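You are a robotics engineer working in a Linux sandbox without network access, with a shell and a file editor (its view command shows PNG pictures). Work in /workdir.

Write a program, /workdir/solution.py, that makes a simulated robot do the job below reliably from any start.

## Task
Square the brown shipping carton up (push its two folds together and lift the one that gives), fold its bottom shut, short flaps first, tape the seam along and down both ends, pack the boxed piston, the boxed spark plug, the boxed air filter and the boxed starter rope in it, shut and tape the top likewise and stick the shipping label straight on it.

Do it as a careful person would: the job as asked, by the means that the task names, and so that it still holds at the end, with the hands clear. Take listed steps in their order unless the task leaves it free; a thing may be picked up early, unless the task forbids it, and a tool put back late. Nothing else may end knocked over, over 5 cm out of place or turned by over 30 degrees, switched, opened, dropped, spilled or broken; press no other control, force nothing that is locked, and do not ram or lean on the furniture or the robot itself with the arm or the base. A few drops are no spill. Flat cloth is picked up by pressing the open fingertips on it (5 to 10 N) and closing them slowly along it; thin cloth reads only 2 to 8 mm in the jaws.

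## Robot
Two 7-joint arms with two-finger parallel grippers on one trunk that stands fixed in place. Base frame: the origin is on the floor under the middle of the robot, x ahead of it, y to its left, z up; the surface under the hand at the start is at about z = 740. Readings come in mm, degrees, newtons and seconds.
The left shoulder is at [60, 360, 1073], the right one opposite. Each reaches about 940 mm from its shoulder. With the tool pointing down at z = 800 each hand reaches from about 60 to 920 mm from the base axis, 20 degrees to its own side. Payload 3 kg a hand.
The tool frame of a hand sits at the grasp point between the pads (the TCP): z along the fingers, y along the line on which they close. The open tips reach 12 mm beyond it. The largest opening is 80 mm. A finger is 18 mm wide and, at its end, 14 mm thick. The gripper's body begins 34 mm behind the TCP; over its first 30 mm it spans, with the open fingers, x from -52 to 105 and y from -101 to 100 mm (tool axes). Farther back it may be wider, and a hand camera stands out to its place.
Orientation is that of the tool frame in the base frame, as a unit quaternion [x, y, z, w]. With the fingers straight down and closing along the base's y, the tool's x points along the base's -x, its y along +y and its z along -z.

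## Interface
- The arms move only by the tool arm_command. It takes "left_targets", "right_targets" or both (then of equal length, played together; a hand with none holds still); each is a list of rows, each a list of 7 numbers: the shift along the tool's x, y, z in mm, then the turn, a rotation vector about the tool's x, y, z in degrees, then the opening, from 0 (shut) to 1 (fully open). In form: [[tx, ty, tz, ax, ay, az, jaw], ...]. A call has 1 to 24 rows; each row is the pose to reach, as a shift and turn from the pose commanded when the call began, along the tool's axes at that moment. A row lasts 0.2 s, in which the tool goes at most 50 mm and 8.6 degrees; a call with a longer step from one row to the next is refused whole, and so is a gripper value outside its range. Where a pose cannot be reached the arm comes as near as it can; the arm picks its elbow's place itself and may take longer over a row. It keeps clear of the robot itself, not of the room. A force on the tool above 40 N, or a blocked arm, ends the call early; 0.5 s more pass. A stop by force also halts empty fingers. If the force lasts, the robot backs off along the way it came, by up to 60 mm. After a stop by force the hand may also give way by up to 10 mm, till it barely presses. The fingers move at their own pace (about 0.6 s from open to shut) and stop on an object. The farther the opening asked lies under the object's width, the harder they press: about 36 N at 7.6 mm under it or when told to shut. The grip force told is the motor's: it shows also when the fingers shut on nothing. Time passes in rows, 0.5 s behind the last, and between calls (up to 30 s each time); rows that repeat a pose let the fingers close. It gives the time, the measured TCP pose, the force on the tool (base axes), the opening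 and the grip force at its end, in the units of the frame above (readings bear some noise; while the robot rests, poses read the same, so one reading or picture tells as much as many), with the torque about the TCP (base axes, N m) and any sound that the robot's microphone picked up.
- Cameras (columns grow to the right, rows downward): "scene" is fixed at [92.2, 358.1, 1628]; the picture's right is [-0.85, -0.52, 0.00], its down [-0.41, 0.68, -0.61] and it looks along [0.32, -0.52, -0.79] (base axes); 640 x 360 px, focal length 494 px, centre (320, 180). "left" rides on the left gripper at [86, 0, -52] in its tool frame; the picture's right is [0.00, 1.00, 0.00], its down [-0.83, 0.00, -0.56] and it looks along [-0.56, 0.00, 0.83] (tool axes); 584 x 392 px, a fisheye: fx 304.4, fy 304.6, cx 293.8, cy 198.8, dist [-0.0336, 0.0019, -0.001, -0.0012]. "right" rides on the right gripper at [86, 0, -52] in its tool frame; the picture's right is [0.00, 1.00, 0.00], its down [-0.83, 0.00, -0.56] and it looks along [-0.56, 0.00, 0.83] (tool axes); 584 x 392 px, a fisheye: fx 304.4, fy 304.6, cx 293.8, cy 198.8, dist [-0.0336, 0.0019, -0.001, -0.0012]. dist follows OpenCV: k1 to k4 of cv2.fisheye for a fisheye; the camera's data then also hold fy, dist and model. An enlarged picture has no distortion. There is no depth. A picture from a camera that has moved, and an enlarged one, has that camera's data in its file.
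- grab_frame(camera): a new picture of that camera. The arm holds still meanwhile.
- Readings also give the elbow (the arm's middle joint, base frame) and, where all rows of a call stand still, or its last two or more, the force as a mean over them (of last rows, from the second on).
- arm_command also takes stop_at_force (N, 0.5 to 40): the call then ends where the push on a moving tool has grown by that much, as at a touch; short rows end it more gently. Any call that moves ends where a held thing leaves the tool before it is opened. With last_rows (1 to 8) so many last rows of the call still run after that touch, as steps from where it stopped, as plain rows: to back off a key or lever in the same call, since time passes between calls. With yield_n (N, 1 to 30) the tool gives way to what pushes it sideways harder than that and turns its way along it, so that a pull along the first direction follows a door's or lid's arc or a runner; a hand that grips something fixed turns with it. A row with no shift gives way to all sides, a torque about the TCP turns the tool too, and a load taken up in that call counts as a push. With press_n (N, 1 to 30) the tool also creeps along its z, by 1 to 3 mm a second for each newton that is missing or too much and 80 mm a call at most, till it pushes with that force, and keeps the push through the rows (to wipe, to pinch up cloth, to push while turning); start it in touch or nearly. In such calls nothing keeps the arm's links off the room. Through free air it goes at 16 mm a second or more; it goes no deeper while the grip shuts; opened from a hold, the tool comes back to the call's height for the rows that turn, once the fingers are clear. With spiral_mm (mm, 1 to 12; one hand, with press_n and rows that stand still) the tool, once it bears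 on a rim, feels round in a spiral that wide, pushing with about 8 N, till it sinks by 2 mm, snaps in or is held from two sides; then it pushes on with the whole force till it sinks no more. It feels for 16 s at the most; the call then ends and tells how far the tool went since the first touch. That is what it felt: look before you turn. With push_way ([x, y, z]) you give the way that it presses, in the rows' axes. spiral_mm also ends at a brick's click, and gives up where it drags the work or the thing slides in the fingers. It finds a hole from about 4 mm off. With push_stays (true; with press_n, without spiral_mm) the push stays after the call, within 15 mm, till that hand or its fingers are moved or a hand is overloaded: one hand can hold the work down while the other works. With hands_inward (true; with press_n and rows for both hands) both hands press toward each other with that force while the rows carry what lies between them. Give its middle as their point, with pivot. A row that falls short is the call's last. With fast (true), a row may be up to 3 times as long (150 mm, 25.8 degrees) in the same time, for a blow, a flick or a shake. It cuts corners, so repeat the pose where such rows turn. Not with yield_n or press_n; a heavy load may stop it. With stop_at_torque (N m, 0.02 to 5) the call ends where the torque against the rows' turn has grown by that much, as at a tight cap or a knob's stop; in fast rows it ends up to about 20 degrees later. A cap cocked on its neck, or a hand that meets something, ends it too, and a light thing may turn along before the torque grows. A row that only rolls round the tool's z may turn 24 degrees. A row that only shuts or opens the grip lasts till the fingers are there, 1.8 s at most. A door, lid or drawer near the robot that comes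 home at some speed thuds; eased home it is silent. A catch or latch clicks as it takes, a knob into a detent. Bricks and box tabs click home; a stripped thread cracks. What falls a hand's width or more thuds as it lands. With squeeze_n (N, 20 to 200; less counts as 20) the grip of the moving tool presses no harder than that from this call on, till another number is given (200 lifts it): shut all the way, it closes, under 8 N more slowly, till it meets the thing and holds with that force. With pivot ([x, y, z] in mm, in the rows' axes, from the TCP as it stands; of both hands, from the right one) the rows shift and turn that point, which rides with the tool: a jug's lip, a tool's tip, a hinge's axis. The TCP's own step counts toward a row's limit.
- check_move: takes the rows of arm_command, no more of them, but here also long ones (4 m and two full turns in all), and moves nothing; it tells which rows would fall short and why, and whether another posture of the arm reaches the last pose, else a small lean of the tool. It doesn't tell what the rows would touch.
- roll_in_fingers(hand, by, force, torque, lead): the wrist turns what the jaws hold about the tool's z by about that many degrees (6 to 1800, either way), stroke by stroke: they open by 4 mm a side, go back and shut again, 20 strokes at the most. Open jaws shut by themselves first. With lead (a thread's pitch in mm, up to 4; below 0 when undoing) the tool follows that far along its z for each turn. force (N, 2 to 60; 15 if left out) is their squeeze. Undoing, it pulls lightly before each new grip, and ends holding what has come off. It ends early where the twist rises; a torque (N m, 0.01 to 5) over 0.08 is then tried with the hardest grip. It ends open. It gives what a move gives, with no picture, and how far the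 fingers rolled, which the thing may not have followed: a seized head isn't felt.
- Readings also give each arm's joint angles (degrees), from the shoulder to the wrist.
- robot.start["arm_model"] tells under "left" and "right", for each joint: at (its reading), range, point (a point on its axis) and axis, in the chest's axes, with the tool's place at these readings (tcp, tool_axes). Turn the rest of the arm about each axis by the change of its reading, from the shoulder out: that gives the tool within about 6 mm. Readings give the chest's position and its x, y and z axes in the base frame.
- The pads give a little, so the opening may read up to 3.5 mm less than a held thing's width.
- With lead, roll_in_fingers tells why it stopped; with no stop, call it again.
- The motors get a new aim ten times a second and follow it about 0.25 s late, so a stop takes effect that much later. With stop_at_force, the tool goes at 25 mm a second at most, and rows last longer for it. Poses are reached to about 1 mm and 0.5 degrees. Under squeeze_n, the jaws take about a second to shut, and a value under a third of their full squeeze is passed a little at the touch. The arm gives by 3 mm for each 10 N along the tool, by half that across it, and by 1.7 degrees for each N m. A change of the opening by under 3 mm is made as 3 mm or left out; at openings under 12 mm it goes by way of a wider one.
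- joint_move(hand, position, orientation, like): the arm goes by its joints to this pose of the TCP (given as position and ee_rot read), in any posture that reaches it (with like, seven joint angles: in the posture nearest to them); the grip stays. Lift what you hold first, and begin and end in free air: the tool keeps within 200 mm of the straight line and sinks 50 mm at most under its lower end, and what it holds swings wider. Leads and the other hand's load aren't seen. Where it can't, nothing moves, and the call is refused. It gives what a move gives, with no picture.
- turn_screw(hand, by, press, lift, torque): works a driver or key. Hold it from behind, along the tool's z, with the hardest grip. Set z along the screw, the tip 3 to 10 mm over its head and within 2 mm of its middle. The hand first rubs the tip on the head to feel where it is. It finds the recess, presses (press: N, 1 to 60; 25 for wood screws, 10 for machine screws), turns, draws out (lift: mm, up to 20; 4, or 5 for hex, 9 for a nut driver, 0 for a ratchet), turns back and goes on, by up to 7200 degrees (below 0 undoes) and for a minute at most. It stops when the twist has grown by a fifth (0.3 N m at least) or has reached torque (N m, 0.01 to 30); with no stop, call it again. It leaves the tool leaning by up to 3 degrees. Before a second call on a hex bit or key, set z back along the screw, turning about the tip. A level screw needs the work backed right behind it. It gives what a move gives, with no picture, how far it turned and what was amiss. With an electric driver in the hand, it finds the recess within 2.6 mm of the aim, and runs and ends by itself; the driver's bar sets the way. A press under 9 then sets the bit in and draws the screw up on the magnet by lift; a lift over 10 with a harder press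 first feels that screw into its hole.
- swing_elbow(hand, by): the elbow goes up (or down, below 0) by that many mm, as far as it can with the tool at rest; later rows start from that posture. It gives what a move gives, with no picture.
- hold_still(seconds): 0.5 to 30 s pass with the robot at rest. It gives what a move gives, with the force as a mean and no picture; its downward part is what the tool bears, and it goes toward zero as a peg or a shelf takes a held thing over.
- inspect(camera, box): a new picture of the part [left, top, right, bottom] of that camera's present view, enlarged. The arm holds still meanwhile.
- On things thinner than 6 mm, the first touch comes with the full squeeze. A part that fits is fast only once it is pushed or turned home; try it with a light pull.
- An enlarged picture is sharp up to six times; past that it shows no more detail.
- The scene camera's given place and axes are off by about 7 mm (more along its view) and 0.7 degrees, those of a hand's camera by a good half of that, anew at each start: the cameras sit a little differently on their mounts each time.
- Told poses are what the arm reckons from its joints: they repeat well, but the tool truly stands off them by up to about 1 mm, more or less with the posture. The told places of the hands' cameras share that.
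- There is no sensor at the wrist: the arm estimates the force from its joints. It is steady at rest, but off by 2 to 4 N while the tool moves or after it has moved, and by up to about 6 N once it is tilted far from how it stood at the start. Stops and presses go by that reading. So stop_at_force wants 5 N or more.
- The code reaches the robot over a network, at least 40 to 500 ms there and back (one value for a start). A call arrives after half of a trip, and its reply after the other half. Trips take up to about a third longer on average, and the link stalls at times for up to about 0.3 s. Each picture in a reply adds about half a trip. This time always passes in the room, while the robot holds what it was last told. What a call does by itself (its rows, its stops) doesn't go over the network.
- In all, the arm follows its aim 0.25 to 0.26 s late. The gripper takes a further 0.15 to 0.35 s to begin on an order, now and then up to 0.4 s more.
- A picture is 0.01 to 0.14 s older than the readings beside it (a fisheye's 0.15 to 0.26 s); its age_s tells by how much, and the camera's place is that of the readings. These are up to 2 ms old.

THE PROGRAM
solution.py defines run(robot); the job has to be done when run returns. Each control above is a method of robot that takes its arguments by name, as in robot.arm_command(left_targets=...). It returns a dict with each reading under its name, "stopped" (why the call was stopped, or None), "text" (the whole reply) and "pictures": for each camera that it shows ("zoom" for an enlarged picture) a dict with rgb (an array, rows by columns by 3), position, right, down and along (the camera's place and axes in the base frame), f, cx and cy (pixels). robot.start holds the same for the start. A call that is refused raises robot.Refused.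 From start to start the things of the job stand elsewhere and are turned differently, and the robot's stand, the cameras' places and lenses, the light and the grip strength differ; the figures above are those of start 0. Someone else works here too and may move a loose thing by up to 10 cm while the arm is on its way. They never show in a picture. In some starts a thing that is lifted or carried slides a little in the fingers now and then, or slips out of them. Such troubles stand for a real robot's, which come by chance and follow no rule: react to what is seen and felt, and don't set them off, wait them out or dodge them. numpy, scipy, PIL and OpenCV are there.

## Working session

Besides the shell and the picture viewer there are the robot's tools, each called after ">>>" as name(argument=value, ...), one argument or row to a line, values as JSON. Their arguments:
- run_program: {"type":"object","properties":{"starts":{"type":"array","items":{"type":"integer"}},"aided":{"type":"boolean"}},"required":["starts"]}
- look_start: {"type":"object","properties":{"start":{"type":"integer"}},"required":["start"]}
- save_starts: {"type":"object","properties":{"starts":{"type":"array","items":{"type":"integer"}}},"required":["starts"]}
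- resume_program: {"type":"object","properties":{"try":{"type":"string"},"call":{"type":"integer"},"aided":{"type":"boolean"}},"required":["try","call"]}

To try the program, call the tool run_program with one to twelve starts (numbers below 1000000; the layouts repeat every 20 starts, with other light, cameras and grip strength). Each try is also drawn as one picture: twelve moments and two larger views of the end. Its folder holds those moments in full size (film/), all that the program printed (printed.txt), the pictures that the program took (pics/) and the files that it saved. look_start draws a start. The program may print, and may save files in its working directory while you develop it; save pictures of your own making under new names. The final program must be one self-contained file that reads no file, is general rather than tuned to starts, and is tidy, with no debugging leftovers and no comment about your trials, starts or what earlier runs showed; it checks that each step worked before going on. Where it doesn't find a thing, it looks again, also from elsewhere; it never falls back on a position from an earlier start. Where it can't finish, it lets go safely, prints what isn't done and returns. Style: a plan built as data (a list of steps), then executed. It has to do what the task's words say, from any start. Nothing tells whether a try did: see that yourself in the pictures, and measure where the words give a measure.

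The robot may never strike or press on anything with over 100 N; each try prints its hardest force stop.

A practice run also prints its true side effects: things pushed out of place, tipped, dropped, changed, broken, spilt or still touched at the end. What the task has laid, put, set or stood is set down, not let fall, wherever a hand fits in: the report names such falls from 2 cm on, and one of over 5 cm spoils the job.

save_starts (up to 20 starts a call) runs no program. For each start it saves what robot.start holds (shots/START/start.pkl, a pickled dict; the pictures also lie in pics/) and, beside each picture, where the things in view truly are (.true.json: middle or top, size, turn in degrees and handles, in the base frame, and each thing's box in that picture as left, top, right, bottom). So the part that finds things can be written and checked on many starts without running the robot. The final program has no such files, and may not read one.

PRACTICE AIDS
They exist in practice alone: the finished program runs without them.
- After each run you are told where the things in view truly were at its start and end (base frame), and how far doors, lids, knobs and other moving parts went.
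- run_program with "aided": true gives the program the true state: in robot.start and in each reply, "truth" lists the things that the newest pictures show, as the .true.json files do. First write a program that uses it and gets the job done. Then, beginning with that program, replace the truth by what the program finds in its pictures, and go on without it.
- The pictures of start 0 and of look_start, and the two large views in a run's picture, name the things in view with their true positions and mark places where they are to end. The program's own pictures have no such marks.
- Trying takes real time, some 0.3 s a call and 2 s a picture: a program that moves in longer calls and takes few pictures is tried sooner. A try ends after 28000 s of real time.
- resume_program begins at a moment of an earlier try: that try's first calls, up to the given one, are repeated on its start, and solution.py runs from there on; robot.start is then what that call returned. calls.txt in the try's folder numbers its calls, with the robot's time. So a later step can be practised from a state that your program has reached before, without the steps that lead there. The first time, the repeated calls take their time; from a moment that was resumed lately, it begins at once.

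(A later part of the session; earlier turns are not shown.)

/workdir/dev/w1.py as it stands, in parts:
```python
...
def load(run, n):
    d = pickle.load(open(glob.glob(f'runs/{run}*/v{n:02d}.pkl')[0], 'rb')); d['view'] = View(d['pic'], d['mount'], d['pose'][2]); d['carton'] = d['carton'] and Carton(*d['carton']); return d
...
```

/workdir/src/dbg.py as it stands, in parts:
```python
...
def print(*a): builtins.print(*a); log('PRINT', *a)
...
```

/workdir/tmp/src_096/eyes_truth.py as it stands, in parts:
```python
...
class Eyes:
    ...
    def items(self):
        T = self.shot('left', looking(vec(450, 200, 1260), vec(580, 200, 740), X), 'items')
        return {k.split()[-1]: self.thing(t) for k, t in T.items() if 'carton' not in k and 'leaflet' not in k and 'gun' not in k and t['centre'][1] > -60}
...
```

```bash
cd /workdir; sed -n 595,800p src/skills.py; cat src/plan.py
```

```text
    # ------------------------------------------------------------ taping

    def room_for_hand(self, *poses):
        return all(clearance([self.carton.box, self.things['leaflet']], hand_points(pose)) > 5 for pose in poses)

    def take_gun(self, side, gun, route):
        """Takes the gun in a posture from which the arm can go on along the route."""
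        hands, way = self.hands, gun_way(gun, side)
        require(self.room_for_hand(way[-1]), 'there is no room to take the tape gun')
        postures = hands.arms[side].best_posture(route, hands.joints(side))[0]
        require(postures is not None, 'the tape gun cannot be brought there')
        hands.ready(side, [*way, *way[::-1]], like=postures[0])
        self.grasp(side, way, 'tape gun', find_gun, HANDLE_WIDTH)
        hands.arms[side].load = [(a @ GUN_GRIP, b @ GUN_GRIP, radius, n) for a, b, radius, n in GUN_RODS]

    def move_gun(self, side, gun, goal):
        way = laying_over(goal.c) if gun.lean else gun_way(goal, side)
        self.take_gun(side, gun, way)
        self.held[side] = 'tape gun', way
        self.put_back(side)
        self.things['tape gun'] = goal

    def pass_gun(self):
        """With the left hand, lays the gun on a free spot where the right one can take it."""
        gun, obstacles = self.see('tape gun', 'left', find_gun), [*self.clutter(but='tape gun'), self.carton.box]
        require(not gun.lean, 'the tape gun lies upturned')

        def merit(goal):
            points = np.vstack([hand_points(gun_way(goal)[-1]), *(goal.part(*part).points() for part in PARTS['tape gun'])])
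            return min(15, clearance(obstacles, points)) - np.linalg.norm(goal.c - SHOULDER['right']) / 30

        spots = grid((self.edge + 90, self.edge + 300, 8), (-30, 120, 6), (gun.c[2], gun.c[2], 1))
        self.move_gun('left', gun, max((Thing(c, yaw, gun.size) for c in spots for yaw in (0, 20, 40, 60)), key=merit))

    def tip_gun(self, gun, home):
        """Pushes a gun that stands on its edge over onto a side, away from the table's rim."""
        hands, aside = self.hands, heading(gun.yaw + 90)
        aside *= np.sign((home.c - gun.c) @ aside + 60)
        first, last = (Pose(level(gun.c + k * aside, TABLE + 95 + TIP), tool_axes(-Z, -X), 0) for k in (-65, 30))
        require(self.room_for_hand(first, last), 'there is no room to tip the tape gun over')
        hands.ready('right', [first._replace(p=at_ease('right', first.p, HIGH)), first.by(100 * Z), first, last, last.by(100 * Z)])
        hands.go('right', first.by(100 * Z), first, speed=25)
        hands.go('right', last, speed=5)
        self.things['tape gun'] = home._replace(c=level(gun.c + 50 * aside - 73 * heading(gun.yaw), home.c[2]), yaw=gun.yaw)
        self.withdraw('right')

    def return_gun(self):
        """Brings a gun that has slipped out of the hand back to its place; if need be it is first tipped, turned over or passed."""
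        for _ in range(4 if 'tape gun' in self.lost else 0):
            gun, home = self.see('tape gun', 'right', find_gun), self.lost['tape gun']
            if gun.lean == 90:
                self.tip_gun(gun, home)
            elif gun.lean:
                self.move_gun('right', gun, home._replace(c=vec(self.edge + 150, -600, home.c[2]), yaw=0))
            elif gun.c[1] > (130 if self.hands.ease('right', gun_way(gun)) > 8 else -100):
                self.pass_gun()
            else:
                self.move_gun('right', gun, home)
                del self.lost['tape gun']
                break

    def check_gun_back(self):
        require('tape gun' not in self.lost, 'the tape gun is not in its place')

    def hold_shut(self, carton, route):
        """Brings the gun to the seam's first end and presses the long flaps down with the left hand."""
        hands, near = self.hands, -carton.across
        postures = hands.ready('right', route)
        hands.go('right', *route[1:3], speed=20)
        above, flat, aside = straddling(carton, 35, 25), straddling(carton, 90), beside_seam(carton, 0)
        hands.ready('left', [above.by(200 * near + 60 * Z), above, flat, flat, aside, aside], postures[[2, 2, 2, 4, 4, 5]])
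        hands.go('left', above, speed=30)
        hands.trim('left')
        hands.go('left', *[straddling(carton, angle) for angle in (35, *range(42, 91, 6))], speed=4)
        require(hands.pose('left').p[2] - flat.p[2] < 10, 'the long flaps are jammed')
        hands.go('left', flat.by(-14 * Z), speed=2)
        require(-11 < hands.pose('left').p[2] - flat.p[2] < 4, 'the long flaps are not held flat')

    def bear(self, pose, normal, force, unloaded):
        """Eases the roller onto a face till it bears on it with this force; returns the shift that took."""
        hands, arm = self.hands, pose.R @ GUN_GRIP.T @ ROLLER / 1000
        compliance, weights = .25 + 18 * np.sum(np.cross(arm, normal) ** 2), vec(1, 18)[:, None]
        wrenches = np.array([(weights * [axis, np.cross(arm, axis)]).ravel() for axis in np.eye(3)]).T
        shift = 0
        for _ in range(12):
            hands.go('right', pose.by(-shift * normal), speed=3)
            missing = force - normal @ np.linalg.lstsq(wrenches, (weights * (hands.wrench('right') - unloaded)).ravel())[0]
            if abs(missing) < force / 5:
                return -shift * normal
            shift += np.clip(missing * compliance, -3, 3)
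        raise Trouble('the roller does not meet the carton')

    def roll_tape(self, carton):
        """Rolls the tape up the first end, along the seam and down the other end, and cuts it.

        On the first end the long gun prises the grip open, which bears short presses better than a steady push.
        """
        hands, roller, along = self.hands, partial(rolling, carton), carton.along
        hands.go('right', roller(-155, -LEG), speed=10)
        hands.trim('right')
        off = self.bear(roller(-142, -LEG), -along, 3, hands.wrench('right'))
        hands.heard.clear()
        presses = [(depth, height) for height in np.linspace(-LEG, -5, 5) for depth in (-143, -131)]
        hands.go('right', *[roller(*at).by(off) for at in (*presses, (-131, 12), (-129, 19))], speed=6)
        require(hands.hears('rip'), 'the tape does not take on the carton')
        hands.go('right', roller(-114, 19), speed=4)
        off = self.bear(roller(-110, 13), Z, 9, hands.wrench('right')) + 4 * Z
        hands.go('right', roller(-100, 9).by(off), speed=4)
        require(hands.pose('right').jaw < HANDLE_WIDTH + 3, 'the roller is caught')
        hands.go('left', straddling(carton, 90, 25), beside_seam(carton, 25), beside_seam(carton, 6), speed=15, spin=6)
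        hands.go('left', beside_seam(carton, -14), speed=2)
        hands.go('right', roller(-40, 9, 10).by(off), roller(112, 9, 10).by(off), speed=8)
        hands.go('right', *[roller(112, 9 - lean / 40, lean).by(off) for lean in (25, 40, 52, 63)], speed=8, spin=2.5)
        hands.go('right', *[roller(*at, 63).by(off) for at in ((124, 7), (134, 5), (143, -1), (147, -19), (143, -19))], speed=4)
        hands.trim('right')
        unloaded = hands.wrench('right')
        off = self.bear(roller(139, -19, 63), along, 6, unloaded)
        off += self.bear(roller(139, -34, 63).by(off), along, 6, unloaded)
        hands.go('right', roller(139, -LEG, 63).by(off), speed=4)
        hands.heard.clear()
        for lean in (50, 44, 41, 38, 35, 32):
            hands.go('right', roller(128 + max(12, 26 * cos(lean) - 11 * sin(lean)), -LEG, lean).by(off), speed=3, spin=2)
            if hands.hears('snap'):
                break
        hands.go('right', roller(165, -LEG, lean), speed=5)
        hands.go('right', roller(200, 60, 25), speed=15)

    def tape(self, z):
        self.return_gun()
        carton = self.berthed(find_folded_carton, z)
        gun, route = self.see('tape gun', 'right', find_gun), gun_route(carton)
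        require(not gun.lean, 'the tape gun lies upturned')
        self.take_gun('right', gun, route)
        self.hold_shut(carton, route)
        self.roll_tape(carton)
        self.withdraw('left')
        self.park('left')
        self.put_back('right')

    def check_taped(self, z):
        """Sees that the flaps stay shut, and that the tape runs along the seam and down both ends."""
        carton = self.see_carton(find_shut_carton, z)
        seam = taped_share(self.eyes.views['right'], carton.top - 110 * carton.along, 220 * carton.along, carton.across)
        require(seam > .8, 'the seam is not taped')
        for side, k in (('right', 1), ('left', -1)):
            end = carton.top + k * (LENGTH / 2 + BOARD) * carton.along
            self.park(SIDES[side == 'left'])
            view = self.eyes.look(side, at_ease(side, end + k * 250 * carton.along, HIGH + 20), end)
            require(taped_share(view, end - 10 * Z, -28 * Z, carton.across) > .6, f'the tape does not run down the {side} end')

    # ------------------------------------------------------------ label

    def lay_label(self):
        """Peels the label off its feeder and lays it on the near long flap, far end first."""
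        hands, carton = self.hands, self.berthed(find_shut_carton, UPRIGHT)
        label = self.see('label', 'left', find_label)
        (above, before, pinch), lay = label_way(label), partial(laying, carton)
        swivel = heading(label.yaw + (carton.yaw - 90 - label.yaw) % 360 / 2)        # the wrist has to go the long way round
        carried = shut([above, above._replace(p=at_ease('left', above.p, CARRY)),
                        Pose(at_ease('left', (label.c + carton.c) / 2, CARRY), tool_axes(-Z, swivel), 0), lay(47, 35, 90)])
        hands.ready('left', [above, before, pinch, *carried, lay(47, 35), lay(0, 58), lay(0, 58, 120)])
        hands.go('left', before.by(40 * Z), speed=25)
        hands.trim('left')
        hands.go('left', before, pinch, speed=8)
        hands.set_jaw('left', 0, 6)
        hands.go('left', before.opened(0).by(50 * Z), speed=4, loose=True)
        hands.go('left', *carried, speed=20, spin=5, loose=True)
        hands.go('left', lay(47, 35, 10), speed=10, loose=True)
        hands.trim('left')
        hands.go('left', lay(47, 35, -1), lay(35, 41), lay(25, 47), lay(12, 54), lay(0, 58, 2.5), speed=4, loose=True)
        hands.set_jaw('left', 16)
        hands.go('left', lay(0, 58, 2.5, 16, 30), speed=3, loose=True)
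        hands.go('left', lay(0, 58, 120, 16, 30), speed=20)
        self.withdraw('left')

    def label_on_carton(self):
        carton = self.see_carton(find_shut_carton, UPRIGHT)
        label = find_label([self.eyes.views['right']], Thing(carton.top + LABEL_OFFSET * carton.across, carton.yaw + 90, LABEL), 35)
        require(label, 'the label is not on the carton')
        return label

    def press_label(self):
        hands, label = self.hands, self.label_on_carton()
        spots = [Pose(label.c + off * label.axes[:, 1] + TIP * Z, tool_axes(-Z, self.carton.along), 24) for off in (-38, 0, 38)]
        hands.ready('right', [spots[0].at(HIGH), *spots])
        for spot in spots:
            hands.go('right', spot.by(12 * Z), speed=30)
            require(hands.go('right', spot.by(-12 * Z), speed=2.5, touch=10), 'the fingers do not meet the label')
            hands.go('right', *[hands.aim['right']] * 3, spot.by(12 * Z), speed=8)
        self.lift('right')

    def check_label(self):
        slant = wrap(self.label_on_carton().yaw - self.carton.yaw - 90)
        require(abs(slant) < 6, f'the label is {abs(slant):.0f} degrees askew')

    def clear_hands(self):
        for side in SIDES:
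            self.park(side)

    def check_clear(self):
        require(all(self.hands.pose(side).p[2] > HIGH - 20 for side in SIDES), 'a hand is not clear')


# ---------------------------------------------------------------- the plan

Step = namedtuple('Step', 'name action check vital', defaults=[True])
ATTEMPTS = 6


def shutting(end, z):
    flaps = ('first short', 'second short', 'first long', 'second long')
    return [*[Step(f'fold the {flap} {end} flap', partial(Job.fold, z=z, index=index), partial(Job.check_folded, z=z, index=index))
              for index, flap in enumerate(flaps)],
            Step(f'tape the {end}', partial(Job.tape, z=z), partial(Job.check_taped, z=z)),
            Step('have the tape gun back in its place', Job.return_gun, Job.check_gun_back, vital=False)]


PLAN = [
    Step('find the things', Job.survey, Job.check_found),
    Step('square the carton up', Job.square_up, Job.check_square),
    Step('stand the carton bottom up', Job.stand_up, partial(Job.check_standing, z=ON_FLAPS)),
    *shutting('bottom', ON_FLAPS),
    Step('turn the carton upright', Job.turn_upright, partial(Job.check_standing, z=UPRIGHT)),
    *[Step(f'pack the {name}', partial(Job.pack, name=name), partial(Job.check_packed, name=name)) for name in BOXES],
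    *shutting('top', UPRIGHT),
    Step('lay the label on', Job.lay_label, Job.label_on_carton),
    Step('press the label down', Job.press_label, Job.check_label),
    Step('clear the hands', Job.clear_hands, Job.check_clear),
]


def succeeds(job, name, deed):
    try:
        deed(job)
    except (Trouble, job.hands.robot.Refused) as trouble:
        print(f'Trying to {name}: {trouble}.')
        job.let_go()
        return False
    return True


def carry_out(job, step):
    """Tries the step till its check passes."""
    for _ in range(ATTEMPTS):
        succeeds(job, step.name, step.action)
        if job.held:
            break
        if succeeds(job, step.name, step.check):
            return True
    return False


def run(robot):
    job, undone = Job(robot), []
    for step in PLAN:
        if job.held or any(earlier.vital for earlier in undone) or not carry_out(job, step):
            undone.append(step)
    print('Not done: ' + '; '.join(step.name for step in undone) + '.' if undone else 'The carton is packed, taped and labelled.')
```

```bash
cd /workdir; for r in runs/0{58,60,65,68,76,8*,9*}_start*; do if grep -q '^== 20' $r/log.txt 2>/dev/null; then n=$(grep -c 'label is not on the carton' $r/log.txt); echo "$r fail=$n $(awk '/^== 20/,/^== 21/' $r/log.txt | grep -E 'lay_label\+(12|17|18|19) ' | head -4 | sed -E 's/ *\. #[0-9]+ lay_label//; s/\| ql.*//; s/ T\[.*//; s/\| l//' | tr '\n' ' ' | tr -s ' ')"; fi; done 2>/dev/null | cut -c1-260
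```

```text
runs/068_start405 fail=0 +12 z869 d[ 0.2 -0.1 -0.1] F[ 0.3 0.6 -1.3] w0.4 g17 
runs/068_start413 fail=0 +12 z869 d[ 0.5 -0.5 -0.2] F[ 0.1 0. -0.4] w0.4 g30 
runs/068_start419 fail=0 +12 z869 d[ 0.2 1.1 -0.5] F[ 0.2 -1.2 0.1] w0.4 g20 
runs/076_start501 fail=0 +12 z869 d[0.2 1. 0.1] F[ 2. -1.3 -0.4] w0.4 g27 
runs/076_start504 fail=0 +12 z869 d[-0. -0.1 -0.6] F[ 1.3 -1.9 2.1] w0.3 g25 
runs/076_start507 fail=0 +12 z869 d[-0.2 0.2 -0. ] F[3.8 1.4 0.4] w0.4 g44 
runs/076_start508 fail=0 +12 z869 d[-0.5 -0.5 -0.3] F[ 2.9 3.3 -0.1] w0.4 g27 
runs/076_start509 fail=4 +12 z864 d[-3.5 -0.3 -5.7] F[ 0.5 -1.3 0.8] w0.3 g30 
runs/076_start510 fail=0 +12 z870 d[0.6 0.1 1.1] F[0.7 3.8 1.7] w0.4 g22 
runs/076_start511 fail=0 +12 z869 d[ 0.5 0. -0.7] F[ 0.8 -1. -3.1] w0.3 g28 
runs/076_start514 fail=0 +12 z869 d[ 0.1 -0.2 -0.5] F[-1. 3.1 -3.6] w0.3 g39 
runs/089_start600 fail=0 +12 z835 d[0.2 0.3 0.8] F[0.8 1.3 2.7] w0.3 g21 +17 z877 d[-0.3 -0.2 -0.9] F[-2. 0.2 1.9] w0.3 g20 +18 z878 d[-0.1 -0.3 0.1] F[ 0.3 -0.7 0.7] w16.4 +19 z903 d[ 0.3 -1.2 0.3] F[-0.3 0. -0.3] w16.4 
runs/089_start602 fail=0 +12 z835 d[ 0.3 -0.3 0.8] F[-2.4 -1.2 3.1] w0.3 g34 +17 z876 d[ 0.1 0. -1. ] F[-2. 0. 2.4] w0.3 g34 +18 z877 d[ 0.2 0. -0.6] F[-1.3 -0.3 2.1] w16.4 +19 z902 d[ 0.7 0.2 -0.7] F[-1.8 -1.2 1.9] w16.4 
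runs/089_start605 fail=0 +12 z836 d[0.5 0.4 1.2] F[1.6 1.7 4.8] w0.4 g29 +17 z877 d[-0.2 -0.3 -0.5] F[ 1. 0.4 -1. ] w0.4 g29 +18 z877 d[-0.2 -0.3 -0.6] F[ 0.6 0.2 -0.9] w16.4 +19 z904 d[-0.4 -0.1 0.5] F[ 1.9 0.8 -1.9] w16.4 
runs/089_start606 fail=0 +12 z835 d[0.1 0. 1.1] F[ 2.1 -2.8 -1.4] w0.3 g42 +17 z877 d[-0.1 0.7 -0.2] F[0.5 1.2 0.9] w0.3 g42 +18 z878 d[-0.1 0.7 -0. ] F[0.4 1.4 1.3] w16.2 +19 z903 d[-0. 0.3 -0.1] F[-0.1 1.5 -0.1] w16.2 
runs/089_start609 fail=0 +12 z838 d[1.8 1.7 3.8] F[ 2.2 -1.4 5.4] w0.4 g41 +17 z881 d[0.1 0.1 3.9] F[ 1.6 -0.4 5.9] w0.4 g41 +18 z882 d[0.1 0. 4.2] F[ 1.6 -0.8 -1.1] w16.2 +19 z903 d[ 0. 0.8 -0.4] F[ 1.9 -0.1 -1.6] w16.2 
runs/089_start612 fail=0 +12 z838 d[ 2.1 -1.3 4. ] F[ 1.7 -0.9 8.2] w0.4 g31 +17 z881 d[1.2 0.5 3.1] F[-0.7 -0.1 9.1] w0.4 g32 +18 z881 d[1.3 0.5 3.2] F[-0.5 -2. 1.7] w16.4 +19 z903 d[-0.1 -0. -0.4] F[-0.5 -3.4 1.4] w16.4 
runs/089_start616 fail=0 +12 z837 d[0.4 0.5 2.9] F[-0.2 0. 5.1] w0.3 g29 +17 z880 d[ 0.2 -0.9 2. ] F[ 0.6 -2.4 5.8] w0.3 g29 +18 z880 d[ 0.2 -0.8 2.1] F[ 0.6 -2.5 -0.5] w16.4 +19 z903 d[-0.2 0.3 -0.3] F[-0.8 -2.7 -1.4] w16.4 
runs/089_start617 fail=0 +12 z837 d[2. 1.4 3.1] F[0.9 1.6 3.7] w0.2 g35 +17 z880 d[-0.1 -0.4 2.5] F[-2.6 0.3 3.9] w0.2 g35 +18 z880 d[-0. -0.5 2.8] F[-1.9 0.1 -1. ] w16.2 +19 z903 d[ 0.4 -0. -0.4] F[-2.2 -0.2 -1.4] w16.2 
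runs/089_start619 fail=0 +12 z835 d[ 0.2 -0.2 0.7] F[-0.3 -0.3 3.8] w0.4 g29 +17 z876 d[ 0. 0.4 -1.2] F[-0.1 1.5 -0.9] w0.4 g28 +18 z877 d[-0.1 0.3 -0.4] F[ 0.6 0.7 -1. ] w16.3 +19 z902 d[-0.4 0.6 -1.2] F[ 0.6 0. -2.1] w16.3 
runs/093_start701 fail=0 +12 z835 d[ 1.2 -0.7 0.8] F[-0.2 0.4 1.5] w0.3 g36 +17 z878 d[-0.2 0. -0. ] F[-1.5 0.8 3.5] w0.3 g36 +18 z878 d[-0.2 0. -0. ] F[-1.5 0.6 3.4] w16.5 +19 z902 d[-0.4 0.7 -0.7] F[-2.6 0. 1.3] w16.5 
runs/093_start703 fail=1 +12 z836 d[1. 0.4 1.6] F[0.6 0.7 2.3] w0.3 g25 +17 z877 d[ 0.2 0.1 -0.3] F[ 3.4 0.2 -0.9] w0.3 g25 +18 z877 d[ 0. 0.2 -0.7] F[ 3.3 0.1 -1.3] w16.4 +19 z902 d[-0.1 -0.2 -0.5] F[ 3.8 0.1 -3.2] w16.4 
runs/093_start704 fail=0 +12 z835 d[ 0. -0.1 0.7] F[ 1.3 -0.1 4.2] w0.3 g42 +17 z877 d[ 0.3 0.4 -0.7] F[-2.4 1.8 2.9] w0.3 g42 +18 z877 d[ 0.4 0.4 -0.6] F[-2.3 1.9 2.9] w16.3 +19 z903 d[0.6 0.5 0.1] F[-1.7 2.3 1. ] w16.3 
runs/093_start707 fail=0 +12 z834 d[-0.5 -0.7 -0.8] F[-1.6 2.3 3.2] w0.6 g30 +17 z877 d[-0.5 0.2 -0.2] F[ 0.8 1.8 -0.7] w0.3 g30 +18 z878 d[-0.5 0.1 -0. ] F[ 1.1 2.4 -0.7] w16.5 +19 z903 d[ 0.2 -0. -0.1] F[ 1.8 2.4 -1.3] w16.5 
runs/093_start708 fail=0 +12 z835 d[-0. 0.5 0.4] F[-1.3 -1.2 5.6] w0.4 g24 +17 z877 d[-0.3 0.3 -0.2] F[ 1.5 -0.4 3.2] w0.4 g24 +18 z878 d[-0.1 0. -0. ] F[ 0.9 -0.3 2.8] w16.4 +19 z903 d[-0.3 -0.1 0. ] F[ 0.8 -0.5 -1.1] w16.4 
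runs/093_start710 fail=0 +12 z835 d[0.9 0.7 0.3] F[ 2.5 -0.2 1.9] w0.4 g31 +17 z878 d[-0.2 0.2 0.4] F[ 0.6 2.5 -1.6] w0.4 g31 +18 z878 d[-0.6 -0.8 0.5] F[ 0.6 3.4 -2.1] w16.4 +19 z903 d[-0.3 -0.2 0.2] F[ 1.9 0.7 -4.6] w16.4 
runs/093_start711 fail=0 +12 z834 d[ 0.3 0.3 -0.2] F[-1.3 -0.6 0.9] w0.4 g36 +17 z877 d[-0. 0.1 -0.2] F[-1.2 -1.1 2. ] w0.4 g35 +18 z877 d[ 0.1 0.2 -0.2] F[-1.2 -1.4 2.1] w16.4 +19 z903 d[ 0.2 -0.4 0. ] F[-1.6 -2.4 -0.9] w16.4 
runs/093_start712 fail=0 +12 z835 d[ 1. -0.1 0.9] F[1.6 2. 2.8] w0.3 g33 +17 z877 d[-0.1 0.6 -0.3] F[-0.4 0.9 0.6] w0.3 g33 +18 z877 d[-0.1 0.6 -0.1] F[ 0. -0.5 -0.5] w16.5 +19 z903 d[-0.4 0. -0.2] F[-0.1 0.7 -1.8] w16.5 
runs/093_start713 fail=0 +12 z837 d[1.5 0.2 3. ] F[4.9 0.3 2.4] w0.4 g24 +17 z880 d[-0.4 -0.3 2.5] F[1.1 2.7 7.5] w0.4 g24 +18 z880 d[-0.3 -0.5 2.7] F[1.4 1.8 1.5] w16.4 +19 z903 d[-0.8 0. -0.3] F[1.9 3.3 1.8] w16.4 
runs/093_start715 fail=0 +12 z835 d[0.5 0.3 0.9] F[3.9 2.5 5.5] w0.2 g43 +17 z877 d[ 0.2 -0.5 -0.2] F[-1.4 1.5 -0.7] w0.2 g43 +18 z877 d[ 0.2 -0.5 -0.1] F[-2. 1.6 -0.9] w16.3 +19 z902 d[ 0.3 -0.2 -0.5] F[-1.5 0.4 -1. ] w16.3 
runs/093_start718 fail=0 +12 z835 d[-0.3 0.8 0.9] F[-1.5 2.4 2.9] w0.4 g20 +17 z878 d[0.2 0.3 0.2] F[-4.3 1.8 0.8] w0.4 g20 +18 z878 d[0.2 0.4 0.4] F[-3.7 1.2 0.8] w16.4 +19 z903 d[ 0.8 -0.2 0.3] F[-4.8 0.4 -2.7] w16.4 
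runs/096_start800 fail=6 +12 z836 d[-1.3 -0.9 1.7] F[-4.3 1.4 4.1] w0.4 g24 +17 z877 d[-0.8 0.4 -0.3] F[ 0.6 -0.2 -2.1] w0.4 g25 +18 z877 d[ 0.5 -0.2 -0.2] F[ 0.9 1.5 -3.3] w16.3 +19 z902 d[ 0.3 0.2 -0.8] F[ 0.8 -0.2 -4.3] w16.3 
runs/096_start801 fail=0 +12 z835 d[ 0.8 -0.4 0.7] F[ 0.2 -3.9 6.3] w0.3 g35 +17 z878 d[ 0.8 -0.1 0.2] F[-2.1 -3.3 -1.9] w0.3 g35 +18 z878 d[ 0.7 -0.2 0.3] F[-2.3 -3.8 -2. ] w16.3 +19 z903 d[ 0.2 -0.2 0.1] F[-1.7 -2.9 -1.5] w16.3 
runs/096_start802 fail=0 +12 z834 d[ 0.6 -0.1 -0. ] F[-4.6 -1.2 3.6] w0.4 g32 +17 z877 d[-0.5 -0.1 -0.3] F[-2.6 -2.5 0.7] w0.4 g33 +18 z878 d[-0.5 0.8 0.2] F[-1.5 -2.4 0.6] w16.3 +19 z903 d[-0.3 0.7 0.4] F[-1.1 -4.4 -1. ] w16.3 
runs/096_start803 fail=0 +12 z837 d[-1.7 -0.6 2.3] F[-4.3 3.3 5.9] w0.5 g32 +17 z878 d[ 0.3 -0.5 0.6] F[2.7 3.7 2.6] w0.5 g32 +18 z878 d[ 0.2 -0.4 0.1] F[1.8 2.4 1.7] w16.5 +19 z903 d[0.5 0.9 0.4] F[ 0.5 2. -0.2] w16.5 
runs/096_start805 fail=0 +12 z835 d[0.3 0.7 0.5] F[2. 1.4 5.2] w0.4 g28 +17 z878 d[-0.1 -0.3 -0. ] F[-2.9 0.1 1.2] w0.4 g28 +18 z878 d[-0.1 -0.3 -0. ] F[-3. -0.6 0.9] w16.3 +19 z902 d[-0. -0.5 -0.7] F[-2.2 0.3 0.8] w16.3 
runs/096_start806 fail=0 +12 z835 d[ 0.3 -0.4 0.5] F[0.8 0.3 1.4] w0.4 g25 +17 z877 d[ 0. 0.1 -0.3] F[-1.4 0. -0.5] w0.4 g24 +18 z877 d[ 0.2 0.2 -0.3] F[-1.2 -0.2 -0.7] w16.4 +19 z902 d[-0.1 0.4 -0.5] F[-1.4 0.1 -2. ] w16.4 
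runs/096_start809 fail=0 +12 z834 d[ 0. 0.7 -0.6] F[ 0.1 -0.3 -0.9] w0.3 g29 +17 z877 d[-0.4 0.4 -0.8] F[-1.5 1.3 -0.4] w0.3 g29 +18 z877 d[-0.4 0.4 -0.4] F[-0.3 0.6 -0.6] w16.5 +19 z903 d[0.2 0.2 0.3] F[ 0.8 0.8 -1.1] w16.5 
runs/096_start810 fail=0 +12 z838 d[-1. -1.1 3.5] F[-3.5 2. 8.6] w0.4 g45 +17 z880 d[ 0.4 -0.1 2.5] F[ 1.8 -1.5 4.3] w0.4 g44 +18 z880 d[ 0.5 -0.2 2.5] F[ 1.6 -0.3 0.6] w16.3 +19 z903 d[-0.1 0.3 -0.3] F[ 1.2 1.9 -1.1] w16.3 
runs/096_start814 fail=0 +12 z835 d[-0.1 0.4 0.9] F[0.9 4.5 2.5] w0.4 g36 +17 z877 d[-0.6 -0.8 -0.1] F[0.8 2.2 0.1] w0.4 g36 +18 z878 d[-0.4 -0.6 0.3] F[ 0.7 2.9 -0.9] w16.6 +19 z903 d[-0. -0.1 0.2] F[-0.1 3.3 -1.7] w16.6 
runs/096_start816 fail=0 +12 z837 d[ 1.4 -0.2 2.8] F[2.4 0.6 4.1] w0.6 g24 +17 z880 d[ 0. -0.5 3. ] F[-0.2 3.3 7.6] w0.4 g24 +18 z880 d[-0.1 -0.6 2.9] F[0.9 2.3 1.8] w16.4 +19 z902 d[-0.2 -0.5 -0.5] F[ 0.5 1.5 -0.5] w16.4 
runs/096_start817 fail=0 +12 z835 d[0.3 0.3 0.9] F[1.9 0.5 2.8] w0.5 g27 +17 z877 d[ 0.1 0.5 -0.3] F[1. 1.7 1.5] w0.5 g27 +18 z877 d[ 0.1 0.4 -0.3] F[1.3 0.7 1.7] w16.3 +19 z903 d[0.2 0.9 0.2] F[-0.8 -2.2 -1.1] w16.3 
runs/096_start819 fail=6 +12 z834 d[ 0.3 -0.1 -0.2] F[ 0.7 -1.2 3.4] w0.3 g35 +17 z878 d[-1.1 -0.2 -0. ] F[-1.6 -0.4 -0.2] w0.3 g35 +18 z878 d[-1. 0. 0.1] F[ 0.6 -1.4 -0.4] w16.3 +19 z903 d[-0.5 0.2 -0.2] F[ 0.3 -0.5 -1.4] w16.3 
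```

```bash
cd /workdir; ls runs/096_start800 | head -30; ls runs/096_start800/film runs/096_start800/pics | head -40; sed -n 1,200p src/dbg.py
```

```text
calls.txt
film
film.png
hold_shut19.png
hold_shut47.png
log.txt
pics
printed.txt
roll_tape19.png
roll_tape47.png
s00.pkl
s01.pkl
s02.pkl
s03.pkl
s04.pkl
s05.pkl
s06.pkl
s07.pkl
s08.pkl
s09.pkl
s10.pkl
s11.pkl
s12.pkl
s13.pkl
s14.pkl
s15.pkl
s16.pkl
s17.pkl
s18.pkl
s19.pkl
runs/096_start800/film:
00_0s.png
01_43s.png
02_88s.png
03_129s.png
04_186s.png
05_261s.png
06_420s.png
07_588s.png
08_768s.png
09_904s.png
10_1061s.png
11_1224s.png

runs/096_start800/pics:
000_left.json
000_left.png
000_right.json
000_right.png
000_scene.json
000_scene.png
003_right.json
003_right.png
007_right.json
007_right.png
010_right.json
010_right.png
014_right.json
014_right.png
019_left.json
019_left.png
023_left.json
023_left.png
026_left.json
026_left.png
030_left.json
030_left.png
035_right.json
035_right.png
053_right.json


# ================================================================ development only
import sys, pickle, builtins, traceback, time, base64
from PIL import Image
np.set_printoptions(precision=1, suppress=True, linewidth=200)
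_LOG = open('log.txt', 'w')
def log(*a): builtins.print(*a, file=_LOG, flush=True)
def print(*a): builtins.print(*a); log('PRINT', *a)
def truth(rep):
    t = rep.get('truth')
    if isinstance(t, dict): t = t['things']
    return {x['name']: x for x in t or []}
def angles(T):
    c = T.get('brown shipping carton')
    return (f"{c['centre']} {c['yaw']:.0f} {c['tilt']} " if c else '') + ' '.join(sorted(''.join(w[0] for w in n.split()[3:]).rstrip('f') + f"={t['now']:.0f}" for n, t in T.items() if 'now' in t and n.split()[3:] not in (['back', 'wall'],) and (abs(t['now']) > 3.5)))
def true_carton(T):
    g = lambda n, k='centre': vec(*T['brown shipping carton' + n][k]) if 'brown shipping carton' + n in T else None
    pairs = [(g(' left wall'), g(' right wall')), (g(''), g(' back wall'))]
    cs = [(a + b) / 2 for a, b in pairs if a is not None and b is not None]
    t = T.get('brown shipping carton')
    return (np.mean(cs, 0), t['yaw']) if cs and t else None
class Spy:
    def __init__(s, robot):
        s._r = robot; s.start = dict(robot.start); s.Refused = robot.Refused; s.n = 0; s.T = {}; s.where = {}; s.t = 0
        if 'arm_model' not in s.start: s.start['arm_model'] = MODEL['arm_model']; s.start['chest position'] = MODEL['chest position']
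    def __getattr__(s, k):
        f = getattr(s._r, k)
        def call(**kw):
            try: r = f(**kw)
            except s.Refused as e: log('   REFUSED', k, str(e)[:150]); raise
            s.n += 1; s.t = r.get('time', s.t)
            if k == 'grab_frame':
                s.T = truth(r)
                for n, t in s.T.items():
                    if 'centre' in t and (n == 'brown shipping carton' or 'carton' not in n):
                        if n in s.where and 'carton' not in n and np.linalg.norm(s.where[n] - t['centre']) > 12: log('   MOVED', n, s.where[n], t['centre'], t['yaw'], t.get('tilt'))
                        s.where[n] = vec(*t['centre'])
            if k == 'joint_move': log('   jm', kw['hand'], vec(*r[kw['hand'] + '_joint angles']).round(), 'like', vec(*kw['like'][:3]).round())
            for l in r['text'].split('\n'):
                if l and (('heard' in l) or 'leant' in l or 'out of reach' in l): log(f'   > #{s.n}', l[:150])
            if r.get('stopped') and 'as much as' not in r['stopped']: log(f'   STOP #{s.n}', r['stopped'][:160])
            return r
        return call
_move = Hands.move
def move(self, *a, **k):
    try: return _move(self, *a, **k)
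    finally:
        f = sys._getframe(1)
        while f.f_code.co_name in ('go', 'both', 'shift', 'set_jaw', 'move'): f = f.f_back
        s = ''.join(f" | {side[0]} z{self.pose(side).p[2]:.0f} d{self.pose(side).p - self.aim[side].p} F{self.force(side)} w{self.pose(side).jaw}" + (f" g{self.reply[side + '_finger_force']:.0f} T{(self.wrench(side)[1] * 100).round()}" if self.aim[side].jaw == 0 else '') for side in SIDES if self.aim[side].p[2] < HIGH - 5 or self.aim[side].jaw == 0)
        s += ''.join(f" | q{side[0]} {self.joints(side).round().astype(int).tolist()}".replace(', ', ',') for side in SIDES if side in k)
        if s: log(f"  . #{self.robot.n} {f.f_code.co_name}+{f.f_lineno - f.f_code.co_firstlineno}{s}")
Hands.move = move
_fit, FITS = fit, []
def fit(*a):
    f = _fit(*a); FITS.append(f); return f
_view, NV = Eyes.view, [0]
def view(self, side):
    v = _view(self, side); NV[0] += 1; job = JOB[0]
    pickle.dump(dict(pic=v.picture, T=self.robot.T, mount=self.mounts[side], pose=tuple(self.hands.pose(side)), step=STEP[0], carton=job.carton and tuple(job.carton)), open(f'v{NV[0]:02d}.pkl', 'wb'))
    return v
Eyes.view = view
def logged(name):
    f = globals()[name]
    def g(*a):
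        t0 = time.process_time(); r = f(*a); T = JOB[0].hands.robot.T; err = ''
        key = {'find_gun': 'red tape gun', 'find_label': 'shipping label', 'find_box': 'boxed ' + str(a[0])}.get(name)
        if r and key in T:
            c = vec(*T[key]['centre']) + (turn(Z, T[key]['yaw']) @ vec(-37.1, -16.9 * cos(r.lean), 0) if name == 'find_gun' else 0); err = f"err {(r.c - c)[:2]} {wrap(r.yaw - T[key]['yaw'], 90):.1f}"
        if r and isinstance(r, Carton):
            t = true_carton(T); err = (f'err {(r.c - t[0])[:2]} {wrap(r.yaw - t[1], 90):.1f}' if t else '') + f' skew {r.skew:.0f} {vec(*r.flaps).round()} | {angles(T).split("]")[-1]}'
        log(f'   v{NV[0]:02d}', name[5:], *a[:name == 'find_box'], '/'.join(f'{x.edges:.2f},{x.paint:.2f}' for x in FITS).replace('0.', '.'), f'{r.c[:2]} {r.yaw:.1f}' if r else 'NONE', err, f'{time.process_time() - t0:.0f}s'); FITS.clear()
        return r
    globals()[name] = g
for _n in ('find_tube', 'find_carton', 'find_shut_carton', 'find_gun', 'find_box', 'find_label', 'find_leaflet'): logged(_n)
_tp = taped_share
def taped_share(*a): r = _tp(*a); log(f'   v{NV[0]:02d} taped', round(float(r), 2)); return r
def after(name, side):
    f = getattr(Job, name)
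    def g(self, *a): r = f(self, *a); shot(self, side, f'{name}{NV[0]}'); T = self.hands.robot.T.get('red tape gun'); p = self.hands.pose('right'); log('   gun in hand', T and ((vec(*T['centre']) - p.p) @ p.R @ GUN_GRIP.T, T['yaw'], T['tilt']), name == 'hold_shut' and [(n[22:], (np.array([self.carton.along, self.carton.across]) @ (vec(*t['centre']) - self.carton.top)).round().tolist()) for n, t in self.hands.robot.T.items() if 'centre' in t and n[22:] in ('left wall', 'right wall', 'front bottom flap')]); return r
    setattr(Job, name, g)
for _n in ('take_gun', 'hold_shut', 'roll_tape'): after(_n, 'right')
_succeeds = succeeds
def succeeds(job, name, deed):
    def traced(job):
        try: deed(job)
        except Trouble: log('   @', [f'{f.name}' for f in traceback.extract_tb(sys.exc_info()[2])][1:]); raise
    return _succeeds(job, name, traced)
JOB, STEP = [None], ['']
def plain(x):
    if isinstance(x, dict): return {k: plain(v) for k, v in x.items()}
    if isinstance(x, (Thing, Carton, Pose)): return (type(x).__name__, tuple(x))
    return x
def rich(x):
    if isinstance(x, dict): return {k: rich(v) for k, v in x.items()}
    if isinstance(x, tuple): return globals()[x[0]](*x[1])
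    return x
def shot(job, side, name):
    rep = job.hands.robot.grab_frame(camera=side); Image.fromarray(rep['pictures'][side]['rgb']).save(name + '.png')
    pickle.dump(dict(pic=rep['pictures'][side], T=truth(rep), mount=job.eyes.mounts.get(side), pose=side in SIDES and tuple(job.hands.pose(side)), carton=tuple(job.carton)), open(f'w_{name}.pkl', 'wb'))
def start_job(robot):
    job = JOB[0] = Job(Spy(robot))
    if STATE:
        st = rich(pickle.loads(base64.b64decode(STATE))); st.pop('rests', 0); job.eyes.mounts = st.pop('mounts'); job.hands.aim = st.pop('aim'); job.__dict__.update(st)
        for arm in job.hands.arms.values(): arm.obstacles = [job.things['leaflet']]
    return job
def run(robot):
    job = start_job(robot); t0 = time.time()
    for i, step in list(enumerate(PLAN))[FIRST:LAST]:
        STEP[0] = step.name; log(f'== {i} {step.name} [{job.hands.robot.t:.0f}s] #{job.hands.robot.n} real {time.time() - t0:.0f}')
        st = {k: v for k, v in job.__dict__.items() if k not in ('hands', 'eyes', 'sight')}
        pickle.dump((CALL0 + job.hands.robot.n, plain(dict(st, mounts=job.eyes.mounts, aim=job.hands.aim))), open(f's{i:02d}.pkl', 'wb'))
        try: ok = carry_out(job, step)
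        except Exception: log(traceback.format_exc()[-900:]); builtins.print('CRASH', step.name); return
        if not ok:
            print('GAVE UP', step.name)
            if step.vital or job.held: return
    log('== end', f'[{job.hands.robot.t:.0f}s] real {time.time() - t0:.0f}'); builtins.print('done')
```

```bash
cd /workdir; python3 - <<'E'
import pickle
from PIL import Image
ims=[]
for run,vs in (('096_start800',(52,53,55,56)),('096_start819',(49,50,52,53))):
    for v in vs:
        d=pickle.load(open(f'runs/{run}/v{v:02d}.pkl','rb'))
        print(run,v,{k:{a:b for a,b in t.items() if a in('centre','yaw','tilt','now','size')} for k,t in d['T'].items() if 'label' in k})
        ims.append(Image.fromarray(d['pic']['rgb']))
W,H=ims[0].size
m=Image.new('RGB',(W*4,H*2))
for i,im in enumerate(ims): m.paste(im,((i%4)*W,(i//4)*H))
m.resize((W*3,int(H*1.5))).save('tmp/a.png')
E
```

```text
096_start800 52 {'shipping label': {'centre': [646.0, 185.0, 815.0], 'size': [76.0, 114.0, 0.0], 'yaw': -99.0, 'tilt': 0}, 'label feeder': {'centre': [672.0, 181.0, 777.0], 'size': [120.0, 118.0, 75.0], 'yaw': -99.0, 'tilt': 0}}
096_start800 53 {'shipping label': {'centre': [418.0, 341.0, 1064.0], 'size': [76.0, 114.0, 0.0], 'yaw': 156.0, 'tilt': 90}, 'label feeder': {'centre': [672.0, 181.0, 777.0], 'size': [120.0, 118.0, 75.0], 'yaw': -99.0, 'tilt': 0}}
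096_start800 55 {'shipping label': {'centre': [591.0, 237.0, 1079.0], 'size': [76.0, 114.0, 0.0], 'yaw': 84.0, 'tilt': 72}, 'label feeder': {'centre': [672.0, 181.0, 777.0], 'size': [120.0, 118.0, 75.0], 'yaw': -99.0, 'tilt': 0}}
096_start800 56 {'shipping label': {'centre': [588.0, 322.0, 1072.0], 'size': [76.0, 114.0, 0.0], 'yaw': 80.0, 'tilt': 74}, 'label feeder': {'centre': [672.0, 181.0, 777.0], 'size': [120.0, 118.0, 75.0], 'yaw': -99.0, 'tilt': 0}}
096_start819 49 {'shipping label': {'centre': [676.0, 149.0, 815.0], 'size': [76.0, 114.0, 0.0], 'yaw': -105.0, 'tilt': 0}, 'label feeder': {'centre': [701.0, 142.0, 777.0], 'size': [120.0, 118.0, 75.0], 'yaw': -105.0, 'tilt': 0}}
096_start819 50 {'shipping label': {'centre': [427.0, 339.0, 1078.0], 'size': [76.0, 114.0, 0.0], 'yaw': 180.0, 'tilt': 90}}
096_start819 52 {'shipping label': {'centre': [615.0, 208.0, 1091.0], 'size': [76.0, 114.0, 0.0], 'yaw': 179.0, 'tilt': 87}, 'label feeder': {'centre': [701.0, 142.0, 777.0], 'size': [120.0, 118.0, 75.0], 'yaw': -105.0, 'tilt': 0}}
096_start819 53 {'shipping label': {'centre': [620.0, 266.0, 740.0], 'size': [76.0, 114.0, 0.0], 'yaw': -176.0, 'tilt': 180}, 'label feeder': {'centre': [701.0, 142.0, 777.0], 'size': [120.0, 118.0, 75.0], 'yaw': -105.0, 'tilt': 0}}
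```

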